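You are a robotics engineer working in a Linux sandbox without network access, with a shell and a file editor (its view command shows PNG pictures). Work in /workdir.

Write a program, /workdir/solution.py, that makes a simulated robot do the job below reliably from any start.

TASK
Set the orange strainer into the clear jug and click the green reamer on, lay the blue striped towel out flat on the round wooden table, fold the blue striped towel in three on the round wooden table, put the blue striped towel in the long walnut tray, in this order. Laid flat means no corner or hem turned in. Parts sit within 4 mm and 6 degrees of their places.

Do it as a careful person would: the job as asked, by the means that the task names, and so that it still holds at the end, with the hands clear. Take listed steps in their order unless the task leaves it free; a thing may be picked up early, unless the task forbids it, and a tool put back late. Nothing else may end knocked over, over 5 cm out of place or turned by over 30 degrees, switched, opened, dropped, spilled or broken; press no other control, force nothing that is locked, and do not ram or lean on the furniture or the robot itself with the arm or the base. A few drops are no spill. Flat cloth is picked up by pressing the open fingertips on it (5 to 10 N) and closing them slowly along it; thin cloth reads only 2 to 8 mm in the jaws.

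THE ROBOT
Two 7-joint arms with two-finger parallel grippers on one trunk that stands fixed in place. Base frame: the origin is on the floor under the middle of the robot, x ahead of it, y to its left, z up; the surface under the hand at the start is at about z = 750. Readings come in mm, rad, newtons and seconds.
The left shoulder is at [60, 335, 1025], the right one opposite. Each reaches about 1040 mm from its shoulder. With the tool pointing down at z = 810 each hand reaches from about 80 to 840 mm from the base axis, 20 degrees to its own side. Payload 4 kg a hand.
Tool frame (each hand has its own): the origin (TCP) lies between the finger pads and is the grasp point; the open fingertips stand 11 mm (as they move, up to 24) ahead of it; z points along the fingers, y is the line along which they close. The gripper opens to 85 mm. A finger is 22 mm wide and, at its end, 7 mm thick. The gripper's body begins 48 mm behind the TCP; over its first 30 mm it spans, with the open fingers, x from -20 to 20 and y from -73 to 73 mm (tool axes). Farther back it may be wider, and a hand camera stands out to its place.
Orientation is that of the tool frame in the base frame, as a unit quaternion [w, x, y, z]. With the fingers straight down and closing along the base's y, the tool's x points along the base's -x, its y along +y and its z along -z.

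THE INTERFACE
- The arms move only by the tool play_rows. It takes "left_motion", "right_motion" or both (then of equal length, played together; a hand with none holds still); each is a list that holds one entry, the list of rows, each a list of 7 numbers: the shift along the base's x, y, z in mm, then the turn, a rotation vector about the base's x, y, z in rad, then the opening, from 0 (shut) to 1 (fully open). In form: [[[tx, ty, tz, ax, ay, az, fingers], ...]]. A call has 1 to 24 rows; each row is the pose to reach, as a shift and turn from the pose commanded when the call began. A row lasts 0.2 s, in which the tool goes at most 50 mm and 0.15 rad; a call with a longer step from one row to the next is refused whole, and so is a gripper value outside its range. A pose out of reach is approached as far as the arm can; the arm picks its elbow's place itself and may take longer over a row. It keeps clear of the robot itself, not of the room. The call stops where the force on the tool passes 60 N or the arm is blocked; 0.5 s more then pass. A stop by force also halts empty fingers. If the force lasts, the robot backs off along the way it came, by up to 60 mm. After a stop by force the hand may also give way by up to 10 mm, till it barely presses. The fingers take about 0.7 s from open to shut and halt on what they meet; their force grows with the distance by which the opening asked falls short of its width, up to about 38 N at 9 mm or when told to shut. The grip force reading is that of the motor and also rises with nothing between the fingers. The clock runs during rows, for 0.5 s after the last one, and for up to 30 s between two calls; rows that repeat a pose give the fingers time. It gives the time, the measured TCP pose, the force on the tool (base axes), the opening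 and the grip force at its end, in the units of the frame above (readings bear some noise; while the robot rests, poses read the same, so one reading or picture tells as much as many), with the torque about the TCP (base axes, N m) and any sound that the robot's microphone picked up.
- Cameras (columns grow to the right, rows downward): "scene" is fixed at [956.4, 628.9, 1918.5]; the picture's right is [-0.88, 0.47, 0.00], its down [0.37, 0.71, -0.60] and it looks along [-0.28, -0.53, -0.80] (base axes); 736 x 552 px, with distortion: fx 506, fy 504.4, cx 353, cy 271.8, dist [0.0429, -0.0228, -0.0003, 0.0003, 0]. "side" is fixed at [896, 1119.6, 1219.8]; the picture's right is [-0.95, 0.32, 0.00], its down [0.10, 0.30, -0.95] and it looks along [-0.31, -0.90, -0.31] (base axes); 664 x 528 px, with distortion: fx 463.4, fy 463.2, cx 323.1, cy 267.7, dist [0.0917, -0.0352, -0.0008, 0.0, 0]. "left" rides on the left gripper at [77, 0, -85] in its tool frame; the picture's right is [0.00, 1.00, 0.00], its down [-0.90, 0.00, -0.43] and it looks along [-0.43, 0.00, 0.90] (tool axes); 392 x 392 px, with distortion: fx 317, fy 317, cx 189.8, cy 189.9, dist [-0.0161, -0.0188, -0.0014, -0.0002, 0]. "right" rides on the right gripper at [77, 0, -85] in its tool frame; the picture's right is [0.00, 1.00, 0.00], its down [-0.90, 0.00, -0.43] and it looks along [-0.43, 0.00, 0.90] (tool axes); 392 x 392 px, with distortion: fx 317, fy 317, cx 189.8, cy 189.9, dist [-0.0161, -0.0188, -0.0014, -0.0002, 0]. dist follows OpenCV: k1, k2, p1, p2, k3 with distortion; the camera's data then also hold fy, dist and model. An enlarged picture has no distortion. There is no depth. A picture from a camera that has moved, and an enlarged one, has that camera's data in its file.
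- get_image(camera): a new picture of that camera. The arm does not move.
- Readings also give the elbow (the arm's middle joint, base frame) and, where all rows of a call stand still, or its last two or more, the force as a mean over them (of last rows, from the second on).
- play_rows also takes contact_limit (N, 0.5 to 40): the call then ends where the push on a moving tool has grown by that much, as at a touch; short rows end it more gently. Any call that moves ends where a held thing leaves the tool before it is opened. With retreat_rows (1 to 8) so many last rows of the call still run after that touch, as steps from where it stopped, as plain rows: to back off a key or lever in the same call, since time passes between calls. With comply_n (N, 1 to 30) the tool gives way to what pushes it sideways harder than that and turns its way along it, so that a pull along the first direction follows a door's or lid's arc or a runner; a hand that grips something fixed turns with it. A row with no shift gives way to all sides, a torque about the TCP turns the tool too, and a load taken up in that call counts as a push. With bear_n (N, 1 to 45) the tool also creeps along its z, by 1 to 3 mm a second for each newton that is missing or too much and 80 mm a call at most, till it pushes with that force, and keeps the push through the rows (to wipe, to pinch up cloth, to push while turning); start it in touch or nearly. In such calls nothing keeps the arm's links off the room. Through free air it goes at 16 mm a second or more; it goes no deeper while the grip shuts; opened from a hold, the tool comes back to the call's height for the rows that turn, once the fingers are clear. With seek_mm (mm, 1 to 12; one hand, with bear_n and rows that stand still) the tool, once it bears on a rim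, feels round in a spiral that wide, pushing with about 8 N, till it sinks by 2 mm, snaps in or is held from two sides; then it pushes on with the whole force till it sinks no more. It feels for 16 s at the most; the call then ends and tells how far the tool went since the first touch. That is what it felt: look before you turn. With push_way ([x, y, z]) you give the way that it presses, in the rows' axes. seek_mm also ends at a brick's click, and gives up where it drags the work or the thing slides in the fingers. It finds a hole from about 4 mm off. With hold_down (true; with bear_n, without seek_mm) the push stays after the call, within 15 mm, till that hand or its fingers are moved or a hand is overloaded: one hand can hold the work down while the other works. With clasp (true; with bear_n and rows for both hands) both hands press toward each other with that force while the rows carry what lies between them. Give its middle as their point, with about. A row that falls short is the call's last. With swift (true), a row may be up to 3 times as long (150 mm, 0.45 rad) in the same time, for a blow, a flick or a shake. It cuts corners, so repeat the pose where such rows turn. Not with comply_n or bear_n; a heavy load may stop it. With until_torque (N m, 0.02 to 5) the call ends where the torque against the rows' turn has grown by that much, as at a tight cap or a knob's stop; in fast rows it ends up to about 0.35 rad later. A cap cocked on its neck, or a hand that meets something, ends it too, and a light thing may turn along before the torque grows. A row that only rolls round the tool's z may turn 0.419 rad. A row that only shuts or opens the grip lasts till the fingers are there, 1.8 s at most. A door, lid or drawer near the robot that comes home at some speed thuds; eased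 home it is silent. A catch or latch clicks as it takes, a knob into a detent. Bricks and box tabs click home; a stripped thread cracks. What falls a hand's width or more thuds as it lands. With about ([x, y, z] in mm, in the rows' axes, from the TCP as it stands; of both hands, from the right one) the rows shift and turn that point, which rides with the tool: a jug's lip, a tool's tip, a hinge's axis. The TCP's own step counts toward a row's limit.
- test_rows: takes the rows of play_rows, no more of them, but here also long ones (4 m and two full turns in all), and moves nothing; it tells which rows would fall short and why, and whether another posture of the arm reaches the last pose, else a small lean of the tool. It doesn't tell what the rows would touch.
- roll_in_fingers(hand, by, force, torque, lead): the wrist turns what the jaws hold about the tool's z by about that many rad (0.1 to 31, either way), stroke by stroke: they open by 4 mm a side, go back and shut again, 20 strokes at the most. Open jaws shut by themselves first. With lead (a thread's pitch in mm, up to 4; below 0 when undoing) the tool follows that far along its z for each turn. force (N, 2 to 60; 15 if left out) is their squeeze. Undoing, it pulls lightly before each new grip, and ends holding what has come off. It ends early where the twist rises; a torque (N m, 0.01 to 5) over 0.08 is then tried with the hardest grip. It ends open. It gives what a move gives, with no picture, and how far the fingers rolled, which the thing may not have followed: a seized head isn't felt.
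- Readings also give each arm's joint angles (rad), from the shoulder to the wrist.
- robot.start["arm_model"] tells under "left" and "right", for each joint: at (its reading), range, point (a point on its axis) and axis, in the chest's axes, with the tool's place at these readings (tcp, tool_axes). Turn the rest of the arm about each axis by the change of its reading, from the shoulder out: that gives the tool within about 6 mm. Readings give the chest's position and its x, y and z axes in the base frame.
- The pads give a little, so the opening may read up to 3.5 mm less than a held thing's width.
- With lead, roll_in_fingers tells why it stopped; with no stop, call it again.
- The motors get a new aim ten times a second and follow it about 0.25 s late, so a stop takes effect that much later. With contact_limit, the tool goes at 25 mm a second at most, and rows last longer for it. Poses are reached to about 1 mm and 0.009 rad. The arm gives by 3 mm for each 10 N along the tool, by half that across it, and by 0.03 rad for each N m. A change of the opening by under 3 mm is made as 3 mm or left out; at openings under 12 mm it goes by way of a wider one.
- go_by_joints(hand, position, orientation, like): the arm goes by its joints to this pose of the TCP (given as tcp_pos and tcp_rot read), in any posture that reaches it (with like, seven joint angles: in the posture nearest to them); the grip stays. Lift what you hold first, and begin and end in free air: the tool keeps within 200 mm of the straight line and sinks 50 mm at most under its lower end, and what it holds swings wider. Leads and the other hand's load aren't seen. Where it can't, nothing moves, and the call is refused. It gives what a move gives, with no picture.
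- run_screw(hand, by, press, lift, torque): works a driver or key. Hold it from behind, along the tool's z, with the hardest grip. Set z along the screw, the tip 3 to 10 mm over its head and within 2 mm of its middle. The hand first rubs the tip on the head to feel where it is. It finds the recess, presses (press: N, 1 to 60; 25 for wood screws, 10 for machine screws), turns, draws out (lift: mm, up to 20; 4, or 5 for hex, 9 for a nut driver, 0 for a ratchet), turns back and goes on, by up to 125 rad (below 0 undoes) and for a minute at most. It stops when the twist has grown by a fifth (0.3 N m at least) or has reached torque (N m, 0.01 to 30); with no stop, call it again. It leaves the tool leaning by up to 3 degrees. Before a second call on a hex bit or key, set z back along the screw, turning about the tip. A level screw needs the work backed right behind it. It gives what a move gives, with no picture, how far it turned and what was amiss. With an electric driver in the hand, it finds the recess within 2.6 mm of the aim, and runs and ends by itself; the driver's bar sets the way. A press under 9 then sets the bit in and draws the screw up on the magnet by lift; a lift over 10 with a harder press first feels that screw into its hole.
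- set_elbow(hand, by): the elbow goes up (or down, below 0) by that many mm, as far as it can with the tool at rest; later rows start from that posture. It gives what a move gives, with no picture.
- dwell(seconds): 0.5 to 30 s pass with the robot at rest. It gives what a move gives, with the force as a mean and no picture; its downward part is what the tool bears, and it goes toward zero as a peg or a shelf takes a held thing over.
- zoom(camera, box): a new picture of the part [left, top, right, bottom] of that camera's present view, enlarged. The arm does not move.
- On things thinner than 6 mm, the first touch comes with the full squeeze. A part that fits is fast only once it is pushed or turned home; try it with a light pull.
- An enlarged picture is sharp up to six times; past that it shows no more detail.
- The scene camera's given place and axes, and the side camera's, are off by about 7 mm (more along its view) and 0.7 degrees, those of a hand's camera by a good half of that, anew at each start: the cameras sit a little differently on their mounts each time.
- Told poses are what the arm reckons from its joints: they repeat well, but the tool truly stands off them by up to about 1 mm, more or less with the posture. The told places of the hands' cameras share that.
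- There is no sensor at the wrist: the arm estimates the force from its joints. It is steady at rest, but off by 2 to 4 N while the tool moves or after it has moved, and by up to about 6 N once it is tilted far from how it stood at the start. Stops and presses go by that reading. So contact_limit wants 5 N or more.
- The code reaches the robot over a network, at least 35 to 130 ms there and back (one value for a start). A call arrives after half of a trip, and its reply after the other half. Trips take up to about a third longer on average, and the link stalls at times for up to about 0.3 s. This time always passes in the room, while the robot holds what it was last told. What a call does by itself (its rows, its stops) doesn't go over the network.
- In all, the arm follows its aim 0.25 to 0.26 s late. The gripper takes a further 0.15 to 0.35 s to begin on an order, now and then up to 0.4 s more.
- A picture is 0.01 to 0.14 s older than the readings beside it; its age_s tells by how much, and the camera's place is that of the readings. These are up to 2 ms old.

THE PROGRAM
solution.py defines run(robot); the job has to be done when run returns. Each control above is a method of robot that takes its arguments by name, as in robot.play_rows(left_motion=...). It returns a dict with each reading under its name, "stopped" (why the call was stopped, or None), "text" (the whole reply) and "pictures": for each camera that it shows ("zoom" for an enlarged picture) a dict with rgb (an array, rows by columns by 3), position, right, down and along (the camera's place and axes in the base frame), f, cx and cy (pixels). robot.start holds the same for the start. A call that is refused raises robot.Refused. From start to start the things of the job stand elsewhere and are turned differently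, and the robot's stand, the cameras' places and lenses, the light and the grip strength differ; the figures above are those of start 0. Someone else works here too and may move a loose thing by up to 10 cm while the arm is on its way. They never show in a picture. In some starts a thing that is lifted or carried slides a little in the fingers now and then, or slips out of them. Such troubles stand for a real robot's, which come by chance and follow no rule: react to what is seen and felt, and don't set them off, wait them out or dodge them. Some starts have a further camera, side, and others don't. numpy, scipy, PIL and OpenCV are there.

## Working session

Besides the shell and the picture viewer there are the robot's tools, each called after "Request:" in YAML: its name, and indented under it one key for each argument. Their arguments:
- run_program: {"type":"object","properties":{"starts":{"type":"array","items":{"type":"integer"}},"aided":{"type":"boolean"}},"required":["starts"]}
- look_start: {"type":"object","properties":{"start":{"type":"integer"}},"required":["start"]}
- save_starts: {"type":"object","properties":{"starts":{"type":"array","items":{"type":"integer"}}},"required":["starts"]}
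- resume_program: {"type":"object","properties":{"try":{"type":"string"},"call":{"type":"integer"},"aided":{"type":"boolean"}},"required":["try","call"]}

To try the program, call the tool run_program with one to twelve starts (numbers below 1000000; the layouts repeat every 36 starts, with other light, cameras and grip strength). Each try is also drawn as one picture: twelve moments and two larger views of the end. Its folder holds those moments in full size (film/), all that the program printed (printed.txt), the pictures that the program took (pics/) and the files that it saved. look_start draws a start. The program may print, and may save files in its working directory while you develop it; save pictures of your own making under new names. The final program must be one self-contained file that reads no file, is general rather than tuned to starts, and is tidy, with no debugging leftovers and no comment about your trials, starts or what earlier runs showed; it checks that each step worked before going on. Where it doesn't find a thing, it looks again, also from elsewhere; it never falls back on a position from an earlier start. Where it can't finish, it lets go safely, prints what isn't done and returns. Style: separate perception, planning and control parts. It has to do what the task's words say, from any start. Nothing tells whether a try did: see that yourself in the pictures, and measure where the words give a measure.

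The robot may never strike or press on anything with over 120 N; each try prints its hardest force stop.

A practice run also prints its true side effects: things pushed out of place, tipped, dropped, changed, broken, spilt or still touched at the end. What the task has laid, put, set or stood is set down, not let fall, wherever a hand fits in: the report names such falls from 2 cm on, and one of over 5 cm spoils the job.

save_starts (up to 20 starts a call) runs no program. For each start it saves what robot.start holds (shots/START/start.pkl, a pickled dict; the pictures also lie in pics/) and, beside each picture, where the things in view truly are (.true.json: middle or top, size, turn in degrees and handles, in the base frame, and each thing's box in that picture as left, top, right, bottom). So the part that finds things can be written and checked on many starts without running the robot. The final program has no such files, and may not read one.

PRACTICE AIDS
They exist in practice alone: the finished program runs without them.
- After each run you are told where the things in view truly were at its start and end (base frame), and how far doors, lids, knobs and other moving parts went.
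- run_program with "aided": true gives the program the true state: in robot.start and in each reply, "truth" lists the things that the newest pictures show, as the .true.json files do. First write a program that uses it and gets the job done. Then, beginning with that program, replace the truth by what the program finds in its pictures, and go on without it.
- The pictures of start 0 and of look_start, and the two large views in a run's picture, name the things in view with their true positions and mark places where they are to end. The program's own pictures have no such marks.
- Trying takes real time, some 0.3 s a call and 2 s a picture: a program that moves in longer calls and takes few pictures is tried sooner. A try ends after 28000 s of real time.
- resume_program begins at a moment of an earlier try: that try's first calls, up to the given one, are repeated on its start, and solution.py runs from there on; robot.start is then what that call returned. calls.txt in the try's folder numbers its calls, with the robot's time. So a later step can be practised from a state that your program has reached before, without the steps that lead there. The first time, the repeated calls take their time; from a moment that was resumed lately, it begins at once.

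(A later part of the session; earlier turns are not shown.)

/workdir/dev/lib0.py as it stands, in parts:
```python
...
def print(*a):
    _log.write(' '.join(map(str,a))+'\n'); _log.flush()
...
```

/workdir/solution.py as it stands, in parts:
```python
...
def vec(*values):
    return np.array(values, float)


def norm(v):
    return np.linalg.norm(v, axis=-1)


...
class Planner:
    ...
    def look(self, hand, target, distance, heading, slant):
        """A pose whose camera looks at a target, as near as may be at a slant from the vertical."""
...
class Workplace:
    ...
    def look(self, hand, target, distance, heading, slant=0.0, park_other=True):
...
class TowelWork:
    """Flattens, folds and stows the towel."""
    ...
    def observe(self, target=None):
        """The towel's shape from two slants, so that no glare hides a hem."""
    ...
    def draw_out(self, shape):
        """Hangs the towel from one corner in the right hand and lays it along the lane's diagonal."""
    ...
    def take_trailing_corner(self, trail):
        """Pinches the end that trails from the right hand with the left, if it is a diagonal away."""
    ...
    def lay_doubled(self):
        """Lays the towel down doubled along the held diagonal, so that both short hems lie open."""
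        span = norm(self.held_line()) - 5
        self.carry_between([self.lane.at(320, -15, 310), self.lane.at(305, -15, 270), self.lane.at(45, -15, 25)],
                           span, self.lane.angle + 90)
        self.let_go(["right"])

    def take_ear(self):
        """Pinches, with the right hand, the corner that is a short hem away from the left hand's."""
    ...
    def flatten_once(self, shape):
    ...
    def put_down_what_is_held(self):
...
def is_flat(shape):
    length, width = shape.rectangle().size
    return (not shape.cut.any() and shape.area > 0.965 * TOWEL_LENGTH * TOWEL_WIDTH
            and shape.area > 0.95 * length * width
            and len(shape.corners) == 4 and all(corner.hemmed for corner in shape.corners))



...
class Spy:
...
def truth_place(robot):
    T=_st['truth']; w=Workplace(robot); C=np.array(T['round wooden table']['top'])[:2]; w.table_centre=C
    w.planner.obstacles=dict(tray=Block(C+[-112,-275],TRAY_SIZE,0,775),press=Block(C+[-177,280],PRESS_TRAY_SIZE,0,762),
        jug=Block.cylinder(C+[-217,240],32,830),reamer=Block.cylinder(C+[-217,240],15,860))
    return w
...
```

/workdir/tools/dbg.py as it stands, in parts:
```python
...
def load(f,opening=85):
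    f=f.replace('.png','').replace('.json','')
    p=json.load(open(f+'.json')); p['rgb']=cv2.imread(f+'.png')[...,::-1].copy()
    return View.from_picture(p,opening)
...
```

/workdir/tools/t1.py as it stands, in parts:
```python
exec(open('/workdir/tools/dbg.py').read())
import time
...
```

```bash
cd /workdir && cat dev/hooks.py dev/r1.py tools/build.sh tools/dbg.py tools/mont.py tools/last.sh
```

```text
# ---------------- dev hooks
import traceback,time as _time,builtins,json as _json
np.set_printoptions(precision=1,suppress=True,linewidth=220)
_log=open('log.txt','w')
def log(*a):
    _log.write(' '.join(map(str,a))+'\n'); _log.flush()
_st=dict(n=0,truth={},clock=0,pics=0,shape=0,depth=0)
class Spy:
    def __init__(s,robot):
        s._r=robot; s.start=robot.start; s.Refused=robot.Refused; s._t(robot.start)
    def _t(s,r):
        for t in r.get('truth',[]): _st['truth'][t['name']]=t
        _st['clock']=r.get('clock',_st['clock'])
    def __getattr__(s,name):
        f=getattr(s._r,name)
        def g(**kw):
            r=f(**kw); _st['n']+=1; s._t(r)
            if name=='play_rows':
                hs=[h for h in HANDS if h+'_motion' in kw]
                extra=[l for l in r['text'].split('\n') if l and not l.startswith(('clock','left_','right_','chest','left joints','right joints'))]
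                log('    %3d %6.1f n%d'%(_st['n'],r['clock'],len(kw[hs[0]+'_motion'][0])),*['| %s %s F%s w%.1f g%.0f'%(h[0],np.array(r[h+'_tcp_pos']),np.array(r[h+'_contact_force']),r[h+'_gripper_width'],r[h+'_gripper_force']) for h in hs],*[e.split(';')[0].replace('the force on the tool changed by as much as was asked','CONTACT')[:160] for e in extra])
            return r
        return g
def towel_truth():
    t=_st['truth'].get('blue striped towel')
    return 'T%s top%d open%.2f'%(np.array(t['own_corners']).astype(int).tolist(),t['top_z'],t['lies_open']) if t else ''
def trace(cls,*names):
    for name in names:
        def mk(f,name):
            def g(self,*a,**k):
                log('>> %s call %d t%.0f'%(name,_st['n'],_st['clock']))
                try: r=f(self,*a,**k)
                except Exception as e:
                    log('!! %s: %r'%(name,e)); raise
                if isinstance(r,(bool,np.bool_)): log('== %s -> %s'%(name,r))
                return r
            return g
        if hasattr(cls,name): setattr(cls,name,mk(getattr(cls,name),name))
_init=TowelShape.__init__
def _shape_init(S,views,centre,z):
    _init(S,views,centre,z); _st['shape']+=1
    im,seen=S.grid.draw(views[0]); im2,seen2=S.grid.draw(views[-1]); im[~seen]=im2[~seen]; seen=seen|seen2
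    im=(np.clip(im,0,255)*(0.5+0.5*seen[...,None])).astype(np.uint8)
    px=lambda p:tuple(int(round(v)) for v in np.clip(S.grid.index(p),0,900)[::-1])
    for p,c in zip(S.outline,S.cut): cv2.circle(im,px(p),1,(255,0,255) if c else (255,255,0),-1)
    for c in S.corners: cv2.circle(im,px(c.place),8,(0,255,0) if c.hemmed else (255,0,0),2)
    for h in S.hems(): cv2.line(im,px(h.left),px(h.right),(0,255,255),2)
    r=S.rectangle(); im=np.ascontiguousarray(im[110:-110,170:-170][::-1,::-1])
    txt='A%.3f %.0fx%.0f h%s'%(S.area/135000,*r.size,[int(h.length) for h in S.hems()])
    cv2.putText(im,'#%d c%d '%(_st['shape'],_st['n'])+txt,(5,50),0,0.8,(255,255,0),2)
    cv2.imwrite('shape%02d.jpg'%_st['shape'],im[...,::-1])
    log('## shape',_st['shape'],txt,'cut',int(S.cut.sum()),[(c.place.astype(int).tolist(),int(c.spread),int(c.hemmed)) for c in S.corners][:6],towel_truth())
TowelShape.__init__=_shape_init
trace(TowelWork,'draw_out','take_trailing_corner','lay_doubled','take_ear','lay_from_hem','put_down_what_is_held','pinch','fold','stow','let_go')
def truth_place(robot):
    T=_st['truth']; w=Workplace(robot); C=np.array(T['round wooden table']['top'])[:2]; w.table_centre=C
    w.planner.obstacles=dict(tray=Block(C+[-112,-275],TRAY_SIZE,0,775),press=Block(C+[-177,280],PRESS_TRAY_SIZE,0,762),
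        jug=Block.cylinder(C+[-217,240],32,830),reamer=Block.cylinder(C+[-217,240],15,860))
    return w
def run(robot):
    robot=Spy(robot); w=truth_place(robot)
    for y,hd in ((100,20),(-200,0),(-500,-10)):
        w.look('right',vec(640,y,750),620,hd)
    tw=TowelWork(w); log('lane',tw.lane.origin-w.table_centre,tw.lane.angle)
    for i in range(6):
        try:
            s=tw.observe()
            if is_flat(s): log('FLAT'); break
            if i<5 and _st['clock']<330: tw.flatten_once(s)
            else: break
        except StepFailed as e:
            log('failed',e); tw.put_down_what_is_held()
#!/bin/bash
cd /workdir
if [ -z "$1" ]; then cat src/*.py | sed -e :a -e '/^\n*$/{$d;N;ba' -e '}' > solution.py; else cat src/*.py dev/hooks.py dev/$1.py > solution.py; fi
python3 -m py_compile solution.py && wc -l solution.py; date +%T
import sys,glob,json,os,pickle,numpy as np,cv2
np.set_printoptions(precision=1,suppress=True,linewidth=200)
src=''.join(open(f).read() for f in sorted(glob.glob('/workdir/src/*.py')))
exec(compile(src,'src','exec'),globals())
def load(f,opening=85):
    f=f.replace('.png','').replace('.json','')
    p=json.load(open(f+'.json')); p['rgb']=cv2.imread(f+'.png')[...,::-1].copy()
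    return View.from_picture(p,opening)
def things(s):
    return {x['name']:x for x in json.load(open(f'/workdir/shots/{s%36}/pics/000_scene.true.json'))['things']}
def upright(im): return np.ascontiguousarray(im[::-1,::-1])
def tile(ims,cols,out='/workdir/view/m.png',size=None):
    if size: ims=[cv2.resize(i,None,fx=size/max(i.shape[:2]),fy=size/max(i.shape[:2]),interpolation=cv2.INTER_AREA) for i in ims]
    H=max(i.shape[0] for i in ims); W=max(i.shape[1] for i in ims)
    ims=[np.pad(i,((0,H-i.shape[0]),(0,W-i.shape[1]),(0,0))) for i in ims]
    while len(ims)%cols: ims.append(np.zeros_like(ims[0]))
    cv2.imwrite(out,np.vstack([np.hstack(ims[i:i+cols]) for i in range(0,len(ims),cols)])[...,::-1])
def label(im,t,y=20,s=0.7): cv2.putText(im,t,(5,y),0,s,(255,255,0),2); return im
def draw_shape(S,view,name=''):
    im,seen=S.grid.draw(view); im=(im*(0.5+0.5*seen[...,None])).astype(np.uint8)
    px=lambda p:tuple(int(round(v)) for v in S.grid.index(p)[::-1])
    for p,c in zip(S.outline,S.cut): im[px(p)[::-1]]=(255,0,255) if c else (255,255,0)
    for c in S.corners:
        cv2.circle(im,px(c.place),7,(0,255,0) if c.hemmed else (255,0,0),2); cv2.line(im,px(c.place),px(c.place+25*c.inward),(255,0,0),1)
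    for h in S.hems(): cv2.line(im,px(h.left),px(h.right),(0,255,255),2)
    r=S.rectangle()
    im=upright(im[70:-70,170:-170])
    label(im,name); label(im,'A%.2f %.0fx%.0f h%s'%(S.area/135000,*r.size,[int(h.length) for h in S.hems()]),45)
    return im
import sys,cv2,numpy as np,os
# mont.py out cols size files...
out,cols,size=sys.argv[1],int(sys.argv[2]),int(sys.argv[3]); fs=sys.argv[4:]
ims=[]
for f in fs:
    im=cv2.imread(f); h,w=im.shape[:2]; s=size/max(h,w)
    im=cv2.resize(im,(int(w*s),int(h*s)),interpolation=cv2.INTER_CUBIC if s>1 else cv2.INTER_AREA)
    cv2.putText(im,os.path.basename(f)[:-4] if len(set(map(os.path.dirname,fs)))==1 else f.split('/')[1]+' '+os.path.basename(f)[:-4],(3,14),0,0.45,(0,255,255),1)
    ims.append(im)
H=max(i.shape[0] for i in ims); W=max(i.shape[1] for i in ims)
ims=[np.pad(i,((0,H-i.shape[0]),(0,W-i.shape[1]),(0,0))) for i in ims]
while len(ims)%cols: ims.append(np.zeros_like(ims[0]))
cv2.imwrite(out,np.vstack([np.hstack(ims[i:i+cols]) for i in range(0,len(ims),cols)]))
#!/bin/bash
# last.sh cols size [sed-selection]
cd /workdir; R=$(ls -d runs/* | tail -1); date +%T; cut -c1-${W:-250} $R/log.txt
python3 tools/mont.py view/m.png $1 $2 $(ls $R/pics/*.png | grep -v /000_ | sed -n "${3:-p}")
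```

```bash
cd /workdir && cat > tools/fake.py <<'EOF'
# quick kinematic fake: checks for python errors, row limits and timing of planner
import pickle,sys,time,numpy as np,cv2,json
from scipy.spatial.transform import Rotation as R
class Refused(Exception): pass
class Fake:
    Refused=Refused
    def __init__(s,n):
        s.start=pickle.load(open(f'/workdir/shots/{n}/start.pkl','rb')); s.r=dict(s.start)
        s.start['truth']=json.load(open(f'/workdir/shots/{n}/pics/000_scene.true.json'))['things']
        s.t=0; s.C=np.array([t for t in s.start['truth'] if t['name']=='round wooden table'][0]['top'][:2])
    def play_rows(s,left_motion=None,right_motion=None,**kw):
        r=dict(s.r); r['stopped']=None; r['text']=''
        for h,m in (('left',left_motion),('right',right_motion)):
            if m is None: continue
            m=np.array(m[0]); assert 1<=len(m)<=24,len(m)
            k=3 if kw.get('swift') else 1
            d=np.diff(np.vstack([np.zeros(3),m[:,:3]]),axis=0); assert np.linalg.norm(d,axis=1).max()<=50*k,np.linalg.norm(d,axis=1)
            rs=R.from_rotvec(np.vstack([np.zeros(3),m[:,3:6]])); assert (rs[1:]*rs[:-1].inv()).magnitude().max()<=0.15*k,(rs[1:]*rs[:-1].inv()).magnitude()
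            r[h+'_tcp_pos']=np.array(r[h+'_tcp_pos'])+m[-1,:3]
            r[h+'_tcp_rot']=np.roll((rs[-1]*R.from_quat(np.roll(r[h+'_tcp_rot'],-1))).as_quat(),1)
            r[h+'_gripper_width']=max(m[-1,6]*85,2.4); r[h+'_contact_force']=[0,0,0]
            n=len(m)
        s.t+=n*0.2+0.5; r['clock']=s.t; s.r=r; return r
    def get_image(s,camera):
        M=R.from_quat(np.roll(s.r[camera+'_tcp_rot'],-1)).as_matrix(); p=np.array(s.r[camera+'_tcp_pos'])+M@[77,0,-85]
        ax=np.array([[0,1,0],[-.903,0,-.43],[-.43,0,.903]])@M.T
        v,u=np.indices((392,392)); d=np.dstack([(u-190)/317,(v-190)/317,np.ones_like(u)])@ax
        P=p+d*((752-p[2])/d[...,2:]); q=P[...,:2]-s.C-[-200,0]
        im=np.zeros((392,392,3),np.uint8); im[:]=(170,130,90)
        ins=(abs(q[...,0])<225)&(abs(q[...,1])<150); im[ins]=(60,100,190); im[ins&(abs((q[...,1]+150)%33.3-25)<7)]=(220,220,220)
        pic=dict(rgb=im,position=p,right=ax[0],down=ax[1],along=ax[2],f=317,cx=190,cy=190)
        return dict(s.r,pictures={camera:pic},clock=s.t,stopped=None,text='')
EOF
mkdir -p /tmp/f && cd /tmp/f && cat > t.py <<'EOF'
import sys,time; sys.path[:0]=['/workdir','/workdir/tools']
import solution as S,fake
from solution import *
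for n in map(int,sys.argv[1:]):
    t=time.time(); rb=S.Spy(fake.Fake(n)); w=S.truth_place(rb)
    for y,hd in ((100,20),(-200,0),(-500,-10)): w.look('right',vec(640,y,750),620,hd)
    tw=TowelWork(w); s=tw.observe(); print(n,'flat',is_flat(s),s.area/135000,tw.lane.origin-w.table_centre,tw.lane.angle)
    tw.flatten_once(s); print('t',rb._r.t,time.time()-t)
    tr=tw.draw_out(s)
    try: print(tw.take_trailing_corner(tr))
    except StepFailed as e: print(e)
    tw.lay_doubled()
    try: tw.take_ear()
    except StepFailed as e: print(e)
    tw.put_down_what_is_held(); print('t',rb._r.t,time.time()-t)
EOF
python3 t.py 1 12 24; tail -70 log.txt | cut -c1-200
```

```text
1 flat True 0.9910222222222222 [-435.   10.] 0.0
t 43.6 8.259307146072388
True
the corner beside the held one is not to be seen
t 111.50000000000003 13.378376483917236
12 flat True 0.9924444444444445 [-435.   10.] 0.0
t 45.3 8.462010145187378
True
the corner beside the held one is not to be seen
t 108.60000000000002 12.845965147018433
24 flat True 0.9924888888888889 [-435.   10.] 0.0
t 46.099999999999994 8.637999773025513
True
the corner beside the held one is not to be seen
t 112.70000000000002 13.543130874633789
    118  107.3 n5 | l [ 438.9 -127.6  782.3] F[0 0 0] w62.0 g0
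    119  108.6 n4 | l [ 438.9 -127.6  842.3] F[0 0 0] w62.0 g0
    120    5.1 n23 | l [ 439.4  327.  1054.1] F[0 0 0] w85.0 g0 | r [ 528.4  -95.9 1095.2] F[0 0 0] w85.0 g0
    121   10.0 n22 | l [ 387.1  424.5 1028.8] F[0 0 0] w85.0 g0 | r [ 559.    70.5 1254. ] F[0 0 0] w85.0 g0
    123   12.3 n9 | r [ 607.  -200.  1260.2] F[0 0 0] w85.0 g0
    125   14.6 n9 | r [ 607.5 -494.3 1260.2] F[0 0 0] w85.0 g0
    127   17.1 n10 | r [ 615.  -171.  1200.2] F[0 0 0] w85.0 g0
    129   18.8 n6 | r [ 432.2 -171.  1173.7] F[0 0 0] w85.0 g0
## shape 7 A0.992 449x297 h[296, 296] cut 0 [([459, -331], 90, 1), ([907, -331], 90, 1), ([908, -34], 88, 1), ([459, -34], 90, 1)] T[[526, -125, 756], [535, -233, 753], [664, -195, 780], [733, -105, 7
>> pinch call 130 t19
    131   22.5 n16 | l [426.5 219.4 992.5] F[0 0 0] w68.3 g0 | r [ 461.3 -231.  1078.7] F[0 0 0] w68.3 g0
    132   26.2 n16 | l [479. -54. 799.] F[0 0 0] w46.0 g0 | r [ 479. -311.  799.] F[0 0 0] w46.0 g0
    133   28.3 n8 | l [479.  -54.  768.7] F[0 0 0] w46.0 g0 | r [ 479.  -311.   768.7] F[0 0 0] w46.0 g0
    134   29.0 n1 | l [479.  -54.  766.4] F[0 0 0] w46.0 g0 | r [ 479.  -311.   766.4] F[0 0 0] w46.0 g0
    135   29.7 n1 | l [479.  -54.  764.1] F[0 0 0] w46.0 g0 | r [ 479.  -311.   764.1] F[0 0 0] w46.0 g0
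    136   30.4 n1 | l [479.  -54.  761.7] F[0 0 0] w46.0 g0 | r [ 479.  -311.   761.7] F[0 0 0] w46.0 g0
    137   31.1 n1 | l [479.  -54.  761.7] F[0 0 0] w2.4 g0 | r [ 479.  -311.   761.7] F[0 0 0] w2.4 g0
    138   32.2 n3 | l [479.  -54.  786.7] F[0 0 0] w2.4 g0 | r [ 479.  -311.   786.7] F[0 0 0] w2.4 g0
>> lay_from_hem call 138 t32
    139   37.3 n23 | l [ 383.   -36.3 1145.2] F[0 0 0] w2.4 g0 | r [ 380.9 -299.5 1145.9] F[0 0 0] w2.4 g0
    140   42.2 n22 | l [848.5 -36.6 800.2] F[0 0 0] w2.4 g0 | r [ 852.2 -299.5  802.7] F[0 0 0] w2.4 g0
>> let_go call 140 t42
    141   43.1 n2 | l [848.5 -36.6 781.6] F[0 0 0] w2.4 g0 | r [ 852.2 -299.5  780.6] F[0 0 0] w2.4 g0
    142   44.6 n5 | l [848.5 -36.6 791.2] F[0 0 0] w62.0 g0 | r [ 852.2 -299.5  784.8] F[0 0 0] w62.0 g0
    143   46.1 n5 | l [883.5 -36.6 851.2] F[0 0 0] w62.0 g0 | r [ 887.2 -299.5  844.8] F[0 0 0] w62.0 g0
>> draw_out call 143 t46
>> pinch call 143 t46
    144   50.2 n18 | r [877.6 -62.3 801.5] F[0 0 0] w46.0 g0
    145   52.3 n8 | r [877.6 -62.3 771.2] F[0 0 0] w46.0 g0
    146   53.0 n1 | r [877.6 -62.3 768.9] F[0 0 0] w46.0 g0
    147   53.7 n1 | r [877.6 -62.3 766.6] F[0 0 0] w46.0 g0
    148   54.4 n1 | r [877.6 -62.3 764.3] F[0 0 0] w46.0 g0
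    149   55.1 n1 | r [877.6 -62.3 764.3] F[0 0 0] w2.4 g0
    150   56.2 n3 | r [877.6 -62.3 789.3] F[0 0 0] w2.4 g0
    151   61.3 n23 | r [ 464.9  -61.7 1337.7] F[0 0 0] w2.4 g0
    152   64.2 n12 | r [ 464.9  -61.7 1337.7] F[0 0 0] w2.4 g0
    153   69.5 n24 | r [ 921.  -298.   790.7] F[0 0 0] w2.4 g0
>> take_trailing_corner call 153 t70
    154   73.0 n15 | l [687.1 -48.6 942.8] F[0 0 0] w74.0 g0
    155   76.3 n14 | l [498.5 -53.4 933.8] F[0 0 0] w85.0 g0
    157   78.0 n6 | l [458.  -17.9 906.5] F[0 0 0] w85.0 g0
## shape 8 A0.802 451x298 h[] cut 491 [([458, -34], 92, 1)] T[[526, -125, 756], [535, -233, 753], [664, -195, 780], [733, -105, 751]] top817 open0.24
>> pinch call 158 t78
    159   81.5 n15 | l [479.8 -55.8 799. ] F[0 0 0] w46.0 g0
    160   83.6 n8 | l [479.8 -55.8 768.7] F[0 0 0] w46.0 g0
    161   84.3 n1 | l [479.8 -55.8 766.4] F[0 0 0] w46.0 g0
    162   85.0 n1 | l [479.8 -55.8 764.1] F[0 0 0] w46.0 g0
    163   85.7 n1 | l [479.8 -55.8 761.7] F[0 0 0] w46.0 g0
    164   86.4 n1 | l [479.8 -55.8 761.7] F[0 0 0] w2.4 g0
    165   87.5 n3 | l [479.8 -55.8 786.7] F[0 0 0] w2.4 g0
== take_trailing_corner -> True
>> lay_doubled call 165 t88
    166   91.0 n15 | l [ 738.9   68.5 1064.1] F[0 0 0] w2.4 g0 | r [ 773.  -437.2 1064.2] F[0 0 0] w2.4 g0
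    167   94.5 n15 | l [488.8  70.  798.5] F[0 0 0] w2.4 g0 | r [ 488.8 -440.   798.6] F[0 0 0] w2.4 g0
>> let_go call 167 t95
    168   95.4 n2 | r [ 488.8 -440.   780.8] F[0 0 0] w2.4 g0
    169   96.9 n5 | r [ 488.8 -440.   780.8] F[0 0 0] w62.0 g0
    170   98.2 n4 | r [ 488.8 -440.   840.8] F[0 0 0] w62.0 g0
>> take_ear call 170 t98
    171  103.5 n24 | r [631.3 -46.  933.8] F[0 0 0] w85.0 g0
    173  105.2 n6 | r [577.4 -46.  906.5] F[0 0 0] w85.0 g0
## shape 9 A0.551 393x264 h[] cut 656 [([908, -30], 84, 1)] T[[526, -125, 756], [535, -233, 753], [664, -195, 780], [733, -105, 751]] top817 open0.24
!! take_ear: StepFailed('the corner beside the held one is not to be seen')
>> put_down_what_is_held call 174 t105
    175  105.9 n1 | r [577.4 -46.  906.5] F[0 0 0] w62.0 g0
    176  109.0 n13 | r [ 389.1 -425.2 1028.8] F[0 0 0] w85.0 g0
>> let_go call 176 t109
    177  109.9 n2 | l [488.8  70.  781.7] F[0 0 0] w2.4 g0
    178  111.4 n5 | l [488.8  70.  781.7] F[0 0 0] w62.0 g0
    179  112.7 n4 | l [488.8  70.  841.7] F[0 0 0] w62.0 g0
```

Request:
run_program:
  starts: [1,12,24,13,3,0,2,7]
  aided: true

```text
start 1: the program ran to its end; ended at 416 s after 155 calls; force stops 0; side effects: none; picture: runs/022_start1/film.png
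truly, at the start (base frame, mm): press jug middle [516.0, 59.0, 784.0], turned -90.0 degrees; press strainer middle [601.0, 59.0, 767.0], turned -90.0 degrees; reamer middle [556.0, 144.0, 776.0], turned -90.0 degrees; blue striped towel middle [486.0, -168.0, 770.0], its own corners [[376.0, -125.0, 756.0], [385.0, -233.0, 753.0], [514.0, -195.0, 780.0], [583.0, -105.0, 751.0]], 24% lying open; round wooden table top [733.0, -181.0, 750.0], turned -90.0 degrees; long walnut tray inside top [621.0, -456.0, 755.0], turned -90.0 degrees; press tray middle [556.0, 99.0, 756.0], turned -90.0 degrees; long walnut tray middle [621.0, -456.0, 762.0], turned -90.0 degrees
truly, at the end (base frame, mm): press jug middle [516.0, 59.0, 784.0], turned -90.0 degrees; press strainer middle [601.0, 59.0, 767.0], turned -90.0 degrees; reamer middle [556.0, 144.0, 776.0], turned -90.0 degrees; blue striped towel middle [414.0, -185.0, 758.0], its own corners [[519.0, -48.0, 754.0], [328.0, 57.0, 756.0], [553.0, -307.0, 751.0], [334.0, -423.0, 758.0]], 51% lying open; round wooden table top [733.0, -181.0, 750.0], turned -90.0 degrees; long walnut tray inside top [621.0, -456.0, 755.0], turned -90.0 degrees

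start 12: the program crashed; ended at 271 s after 107 calls; force stops 0; side effects: none; picture: runs/022_start12/film.png
truly, at the start (base frame, mm): press jug middle [616.0, -141.0, 784.0], turned -90.0 degrees; press strainer middle [701.0, -141.0, 767.0], turned -90.0 degrees; reamer middle [656.0, -56.0, 776.0], turned -90.0 degrees; blue striped towel middle [586.0, -368.0, 770.0], its own corners [[476.0, -325.0, 756.0], [485.0, -433.0, 753.0], [614.0, -395.0, 780.0], [683.0, -305.0, 751.0]], 24% lying open; round wooden table top [833.0, -381.0, 750.0], turned -90.0 degrees; long walnut tray inside top [721.0, -656.0, 755.0], turned -90.0 degrees; press tray middle [656.0, -101.0, 756.0], turned -90.0 degrees
truly, at the end (base frame, mm): press jug middle [616.0, -141.0, 784.0], turned -90.0 degrees; press strainer middle [701.0, -141.0, 767.0], turned -90.0 degrees; reamer middle [656.0, -56.0, 776.0], turned -90.0 degrees; blue striped towel middle [711.0, -410.0, 759.0], its own corners [[566.0, -326.0, 751.0], [507.0, -350.0, 752.0], [781.0, -388.0, 751.0], [885.0, -436.0, 751.0]], 36% lying open; round wooden table top [833.0, -381.0, 750.0], turned -90.0 degrees; long walnut tray inside top [721.0, -656.0, 755.0], turned -90.0 degrees; press tray middle [656.0, -101.0, 756.0], turned -90.0 degrees; long walnut tray middle [721.0, -656.0, 762.0], turned -90.0 degrees; checked napkin middle [348.0, 536.0, 619.0], its own corners [[449.0, 600.0, 601.0], [445.0, 515.0, 601.0], [367.0, 398.0, 601.0], [273.0, 579.0, 605.0]], 29% lying open
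^^^^^^^^^^^^^^^^^^^^^^^^^^^^^^^^^^^^^^^^^^^^^^^^^^^^^^^^^^^^^^^^^
  File "solution.py", line 644, in move
    return self.follow({hand: np.vstack([self.pose[hand], goal]) for hand, goal in goals.items()},
           ~~~~~~~~~~~^^^^^^^^^^^^^^^^^^^^^^^^^^^^^^^^^^^^^^^^^^^^^^^^^^^^^^^^^^^^^^^^^^^^^^^^^^^^
                       step, **options)
                       ^^^^^^^^^^^^^^^^
  File "solution.py", line 638, in follow
    if self._call({hand: path[rows] for hand, path in paths.items()}, options):
       ~~~~~~~~~~^^^^^^^^^^^^^^^^^^^^^^^^^^^^^^^^^^^^^^^^^^^^^^^^^^^^^^^^^^^^^
  File "solution.py", line 629, in _call
    raise StepFailed(stopped or "an arm fell short of its path")
<run_path>.StepFailed: an arm fell short of its path

During handling of the above exception, another exception occurred:

Traceback (most recent call last):
  File "solution.py", line 994, in run
    log('failed',e); tw.put_down_what_is_held()
                     ~~~~~~~~~~~~~~~~~~~~~~~~^^
  File "solution.py", line 954, in g
    try: r=f(self,*a,**k)
           ~^^^^^^^^^^^^^
  File "solution.py", line 912, in put_down_what_is_held
    self.let_go(holding)
    ~~~~~~~~~~~^^^^^^^^^
  File "solution.py", line 954, in g
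    try: r=f(self,*a,**k)
           ~^^^^^^^^^^^^^
  File "solution.py", line 766, in let_go
    self.arms.move({hand: [altered(pose, (*outward, 6)), altered(pose, (*outward, 60))]
    ~~~~~~~~~~~~~~^^^^^^^^^^^^^^^^^^^^^^^^^^^^^^^^^^^^^^^^^^^^^^^^^^^^^^^^^^^^^^^^^^^^^
  File "solution.py", line 644, in move
    return self.follow({hand: np.vstack([self.pose[hand], goal]) for hand, goal in goals.items()},
           ~~~~~~~~~~~^^^^^^^^^^^^^^^^^^^^^^^^^^^^^^^^^^^^^^^^^^^^^^^^^^^^^^^^^^^^^^^^^^^^^^^^^^^^
  File "solution.py", line 638, in follow
    if self._call({hand: path[rows] for hand, path in paths.items()}, options):
       ~~~~~~~~~~^^^^^^^^^^^^^^^^^^^^^^^^^^^^^^^^^^^^^^^^^^^^^^^^^^^^^^^^^^^^^
  File "solution.py", line 629, in _call
    raise StepFailed(stopped or "an arm fell short of its path")
<run_path>.StepFailed: an arm fell short of its path

start 24: the program ran to its end; ended at 401 s after 146 calls; force stops 0; side effects: none; picture: runs/022_start24/film.png
truly, at the start (base frame, mm): press jug middle [666.0, 59.0, 784.0], turned -90.0 degrees; press strainer middle [751.0, 59.0, 767.0], turned -90.0 degrees; reamer middle [706.0, 144.0, 776.0], turned -90.0 degrees; blue striped towel middle [636.0, -168.0, 770.0], its own corners [[526.0, -125.0, 756.0], [535.0, -233.0, 753.0], [664.0, -195.0, 780.0], [733.0, -105.0, 751.0]], 24% lying open; round wooden table top [883.0, -181.0, 750.0], turned -90.0 degrees; long walnut tray inside top [771.0, -456.0, 755.0], turned -90.0 degrees; press tray middle [706.0, 99.0, 756.0], turned -90.0 degrees
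truly, at the end (base frame, mm): press jug middle [666.0, 59.0, 784.0], turned -90.0 degrees; press strainer middle [751.0, 59.0, 767.0], turned -90.0 degrees; reamer middle [706.0, 144.0, 776.0], turned -90.0 degrees; blue striped towel middle [716.0, -201.0, 755.0], its own corners [[886.0, -27.0, 760.0], [856.0, -261.0, 751.0], [520.0, -370.0, 756.0], [517.0, -84.0, 751.0]], 79% lying open; round wooden table top [883.0, -181.0, 750.0], turned -90.0 degrees; long walnut tray inside top [771.0, -456.0, 755.0], turned -90.0 degrees

start 13: the program ran to its end; ended at 293 s after 105 calls; force stops 0; side effects: none; picture: runs/022_start13/film.png
truly, at the start (base frame, mm): press jug middle [666.0, 9.0, 784.0], turned -90.0 degrees; press strainer middle [751.0, 9.0, 767.0], turned -90.0 degrees; reamer middle [706.0, 94.0, 776.0], turned -90.0 degrees; blue striped towel middle [636.0, -218.0, 770.0], its own corners [[526.0, -175.0, 756.0], [535.0, -283.0, 753.0], [664.0, -245.0, 780.0], [733.0, -155.0, 751.0]], 24% lying open; round wooden table top [883.0, -231.0, 750.0], turned -90.0 degrees; long walnut tray inside top [771.0, -506.0, 755.0], turned -90.0 degrees
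truly, at the end (base frame, mm): press jug middle [666.0, 9.0, 784.0], turned -90.0 degrees; press strainer middle [751.0, 9.0, 767.0], turned -90.0 degrees; reamer middle [706.0, 94.0, 776.0], turned -90.0 degrees; blue striped towel middle [727.0, -254.0, 765.0], its own corners [[769.0, -244.0, 751.0], [945.0, -370.0, 751.0], [670.0, -230.0, 751.0], [556.0, -153.0, 752.0]], 37% lying open; round wooden table top [883.0, -231.0, 750.0], turned -90.0 degrees; long walnut tray inside top [771.0, -506.0, 755.0], turned -90.0 degrees

start 3: the program crashed; ended at 340 s after 122 calls; force stops 0; side effects: glass cloth is still touched; picture: runs/022_start3/film.png
truly, at the start (base frame, mm): press jug middle [616.0, -91.0, 784.0], turned -90.0 degrees; press strainer middle [701.0, -91.0, 767.0], turned -90.0 degrees; reamer middle [656.0, -6.0, 776.0], turned -90.0 degrees; blue striped towel middle [586.0, -318.0, 770.0], its own corners [[476.0, -275.0, 756.0], [485.0, -383.0, 753.0], [614.0, -345.0, 780.0], [683.0, -255.0, 751.0]], 24% lying open; round wooden table top [833.0, -331.0, 750.0], turned -90.0 degrees; long walnut tray inside top [721.0, -606.0, 755.0], turned -90.0 degrees; press tray middle [656.0, -51.0, 756.0], turned -90.0 degrees
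truly, at the end (base frame, mm): press jug middle [616.0, -91.0, 784.0], turned -90.0 degrees; press strainer middle [701.0, -91.0, 767.0], turned -90.0 degrees; reamer middle [656.0, -6.0, 776.0], turned -90.0 degrees; blue striped towel middle [401.0, -320.0, 970.0], its own corners [[309.0, -209.0, 732.0], [435.0, -425.0, 815.0], [452.0, -451.0, 1215.0], [482.0, -219.0, 1104.0]], 22% lying open; round wooden table top [833.0, -331.0, 750.0], turned -90.0 degrees; long walnut tray inside top [721.0, -606.0, 755.0], turned -90.0 degrees
 self.lane.angle + 90)
    ~~~~~~~~~~~~~~~~~~^^^^^^^^^^^^^^^^^^^^^^^^^^^^^^^^^^^^^^^^^^^^^^^^^^^^^^^^^^^^^^^^^^^^^^^^^^^^^^^^^^^^^^^^^^^^
  File "solution.py", line 808, in carry_between
    self.place.carry(waypoints)
    ~~~~~~~~~~~~~~~~^^^^^^^^^^^
  File "solution.py", line 688, in carry
    self.arms.follow(self.planner.paths(self.arms.pose, waypoints, step, keep_end), step)
    ~~~~~~~~~~~~~~~~^^^^^^^^^^^^^^^^^^^^^^^^^^^^^^^^^^^^^^^^^^^^^^^^^^^^^^^^^^^^^^^^^^^^^
  File "solution.py", line 638, in follow
    if self._call({hand: path[rows] for hand, path in paths.items()}, options):
       ~~~~~~~~~~^^^^^^^^^^^^^^^^^^^^^^^^^^^^^^^^^^^^^^^^^^^^^^^^^^^^^^^^^^^^^
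  File "solution.py", line 629, in _call
    raise StepFailed(stopped or "an arm fell short of its path")
<run_path>.StepFailed: an arm fell short of its path

During handling of the above exception, another exception occurred:

Traceback (most recent call last):
  File "solution.py", line 994, in run
    log('failed',e); tw.put_down_what_is_held()
                     ~~~~~~~~~~~~~~~~~~~~~~~~^^
  File "solution.py", line 954, in g
    try: r=f(self,*a,**k)
           ~^^^^^^^^^^^^^
  File "solution.py", line 910, in put_down_what_is_held
    self.place.carry({hand: [altered(self.arms.pose[hand], place=self.lane.at(along, left, height))
    ~~~~~~~~~~~~~~~~^^^^^^^^^^^^^^^^^^^^^^^^^^^^^^^^^^^^^^^^^^^^^^^^^^^^^^^^^^^^^^^^^^^^^^^^^^^^^^^
  File "solution.py", line 688, in carry
    self.arms.follow(self.planner.paths(self.arms.pose, waypoints, step, keep_end), step)
    ~~~~~~~~~~~~~~~~^^^^^^^^^^^^^^^^^^^^^^^^^^^^^^^^^^^^^^^^^^^^^^^^^^^^^^^^^^^^^^^^^^^^^
  File "solution.py", line 638, in follow
    if self._call({hand: path[rows] for hand, path in paths.items()}, options):
       ~~~~~~~~~~^^^^^^^^^^^^^^^^^^^^^^^^^^^^^^^^^^^^^^^^^^^^^^^^^^^^^^^^^^^^^
  File "solution.py", line 629, in _call
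    raise StepFailed(stopped or "an arm fell short of its path")
<run_path>.StepFailed: stopped in row 5 (left hand): the arm was blocked; the commanded pose is now the measured one

start 0: the program ran to its end; ended at 282 s after 106 calls; force stops 0; side effects: none; picture: runs/022_start0/film.png
truly, at the start (base frame, mm): press jug middle [566.0, -41.0, 784.0], turned -90.0 degrees; press strainer middle [651.0, -41.0, 767.0], turned -90.0 degrees; reamer middle [606.0, 44.0, 776.0], turned -90.0 degrees; blue striped towel middle [536.0, -268.0, 770.0], its own corners [[426.0, -225.0, 756.0], [435.0, -333.0, 753.0], [564.0, -295.0, 780.0], [633.0, -205.0, 751.0]], 24% lying open; round wooden table top [783.0, -281.0, 750.0], turned -90.0 degrees; long walnut tray inside top [671.0, -556.0, 755.0], turned -90.0 degrees; press tray middle [606.0, -1.0, 756.0], turned -90.0 degrees
truly, at the end (base frame, mm): press jug middle [566.0, -41.0, 784.0], turned -90.0 degrees; press strainer middle [651.0, -41.0, 767.0], turned -90.0 degrees; reamer middle [606.0, 44.0, 776.0], turned -90.0 degrees; blue striped towel middle [695.0, -312.0, 763.0], its own corners [[681.0, -334.0, 756.0], [855.0, -424.0, 751.0], [540.0, -309.0, 756.0], [580.0, -224.0, 754.0]], 35% lying open; round wooden table top [783.0, -281.0, 750.0], turned -90.0 degrees; long walnut tray inside top [671.0, -556.0, 755.0], turned -90.0 degrees

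start 2: the program ran to its end; ended at 332 s after 120 calls; force stops 0; side effects: none; picture: runs/022_start2/film.png
truly, at the start (base frame, mm): press jug middle [616.0, -41.0, 784.0], turned -90.0 degrees; press strainer middle [701.0, -41.0, 767.0], turned -90.0 degrees; reamer middle [656.0, 44.0, 776.0], turned -90.0 degrees; blue striped towel middle [586.0, -268.0, 770.0], its own corners [[476.0, -225.0, 756.0], [485.0, -333.0, 753.0], [614.0, -295.0, 780.0], [683.0, -205.0, 751.0]], 24% lying open; round wooden table top [833.0, -281.0, 750.0], turned -90.0 degrees; long walnut tray inside top [721.0, -556.0, 755.0], turned -90.0 degrees; press tray middle [656.0, -1.0, 756.0], turned -90.0 degrees
truly, at the end (base frame, mm): press jug middle [616.0, -41.0, 784.0], turned -90.0 degrees; press strainer middle [701.0, -41.0, 767.0], turned -90.0 degrees; reamer middle [656.0, 44.0, 776.0], turned -90.0 degrees; blue striped towel middle [614.0, -267.0, 752.0], its own corners [[776.0, -123.0, 760.0], [777.0, -410.0, 760.0], [421.0, -411.0, 751.0], [445.0, -144.0, 751.0]], 90% lying open; round wooden table top [833.0, -281.0, 750.0], turned -90.0 degrees; long walnut tray inside top [721.0, -556.0, 755.0], turned -90.0 degrees

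start 7: the program ran to its end; ended at 306 s after 119 calls; force stops 0; side effects: none; picture: runs/022_start7/film.png
truly, at the start (base frame, mm): press jug middle [566.0, 9.0, 784.0], turned -90.0 degrees; press strainer middle [651.0, 9.0, 767.0], turned -90.0 degrees; reamer middle [606.0, 94.0, 776.0], turned -90.0 degrees; blue striped towel middle [536.0, -218.0, 770.0], its own corners [[426.0, -175.0, 756.0], [435.0, -283.0, 753.0], [564.0, -245.0, 780.0], [633.0, -155.0, 751.0]], 24% lying open; round wooden table top [783.0, -231.0, 750.0], turned -90.0 degrees; long walnut tray inside top [671.0, -506.0, 755.0], turned -90.0 degrees; press tray middle [606.0, 49.0, 756.0], turned -90.0 degrees
truly, at the end (base frame, mm): press jug middle [566.0, 9.0, 784.0], turned -90.0 degrees; press strainer middle [651.0, 9.0, 767.0], turned -90.0 degrees; reamer middle [606.0, 94.0, 776.0], turned -90.0 degrees; blue striped towel middle [649.0, -246.0, 765.0], its own corners [[559.0, -241.0, 751.0], [437.0, -144.0, 752.0], [775.0, -300.0, 751.0], [853.0, -377.0, 751.0]], 31% lying open; round wooden table top [783.0, -231.0, 750.0], turned -90.0 degrees; long walnut tray inside top [671.0, -506.0, 755.0], turned -90.0 degrees
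```

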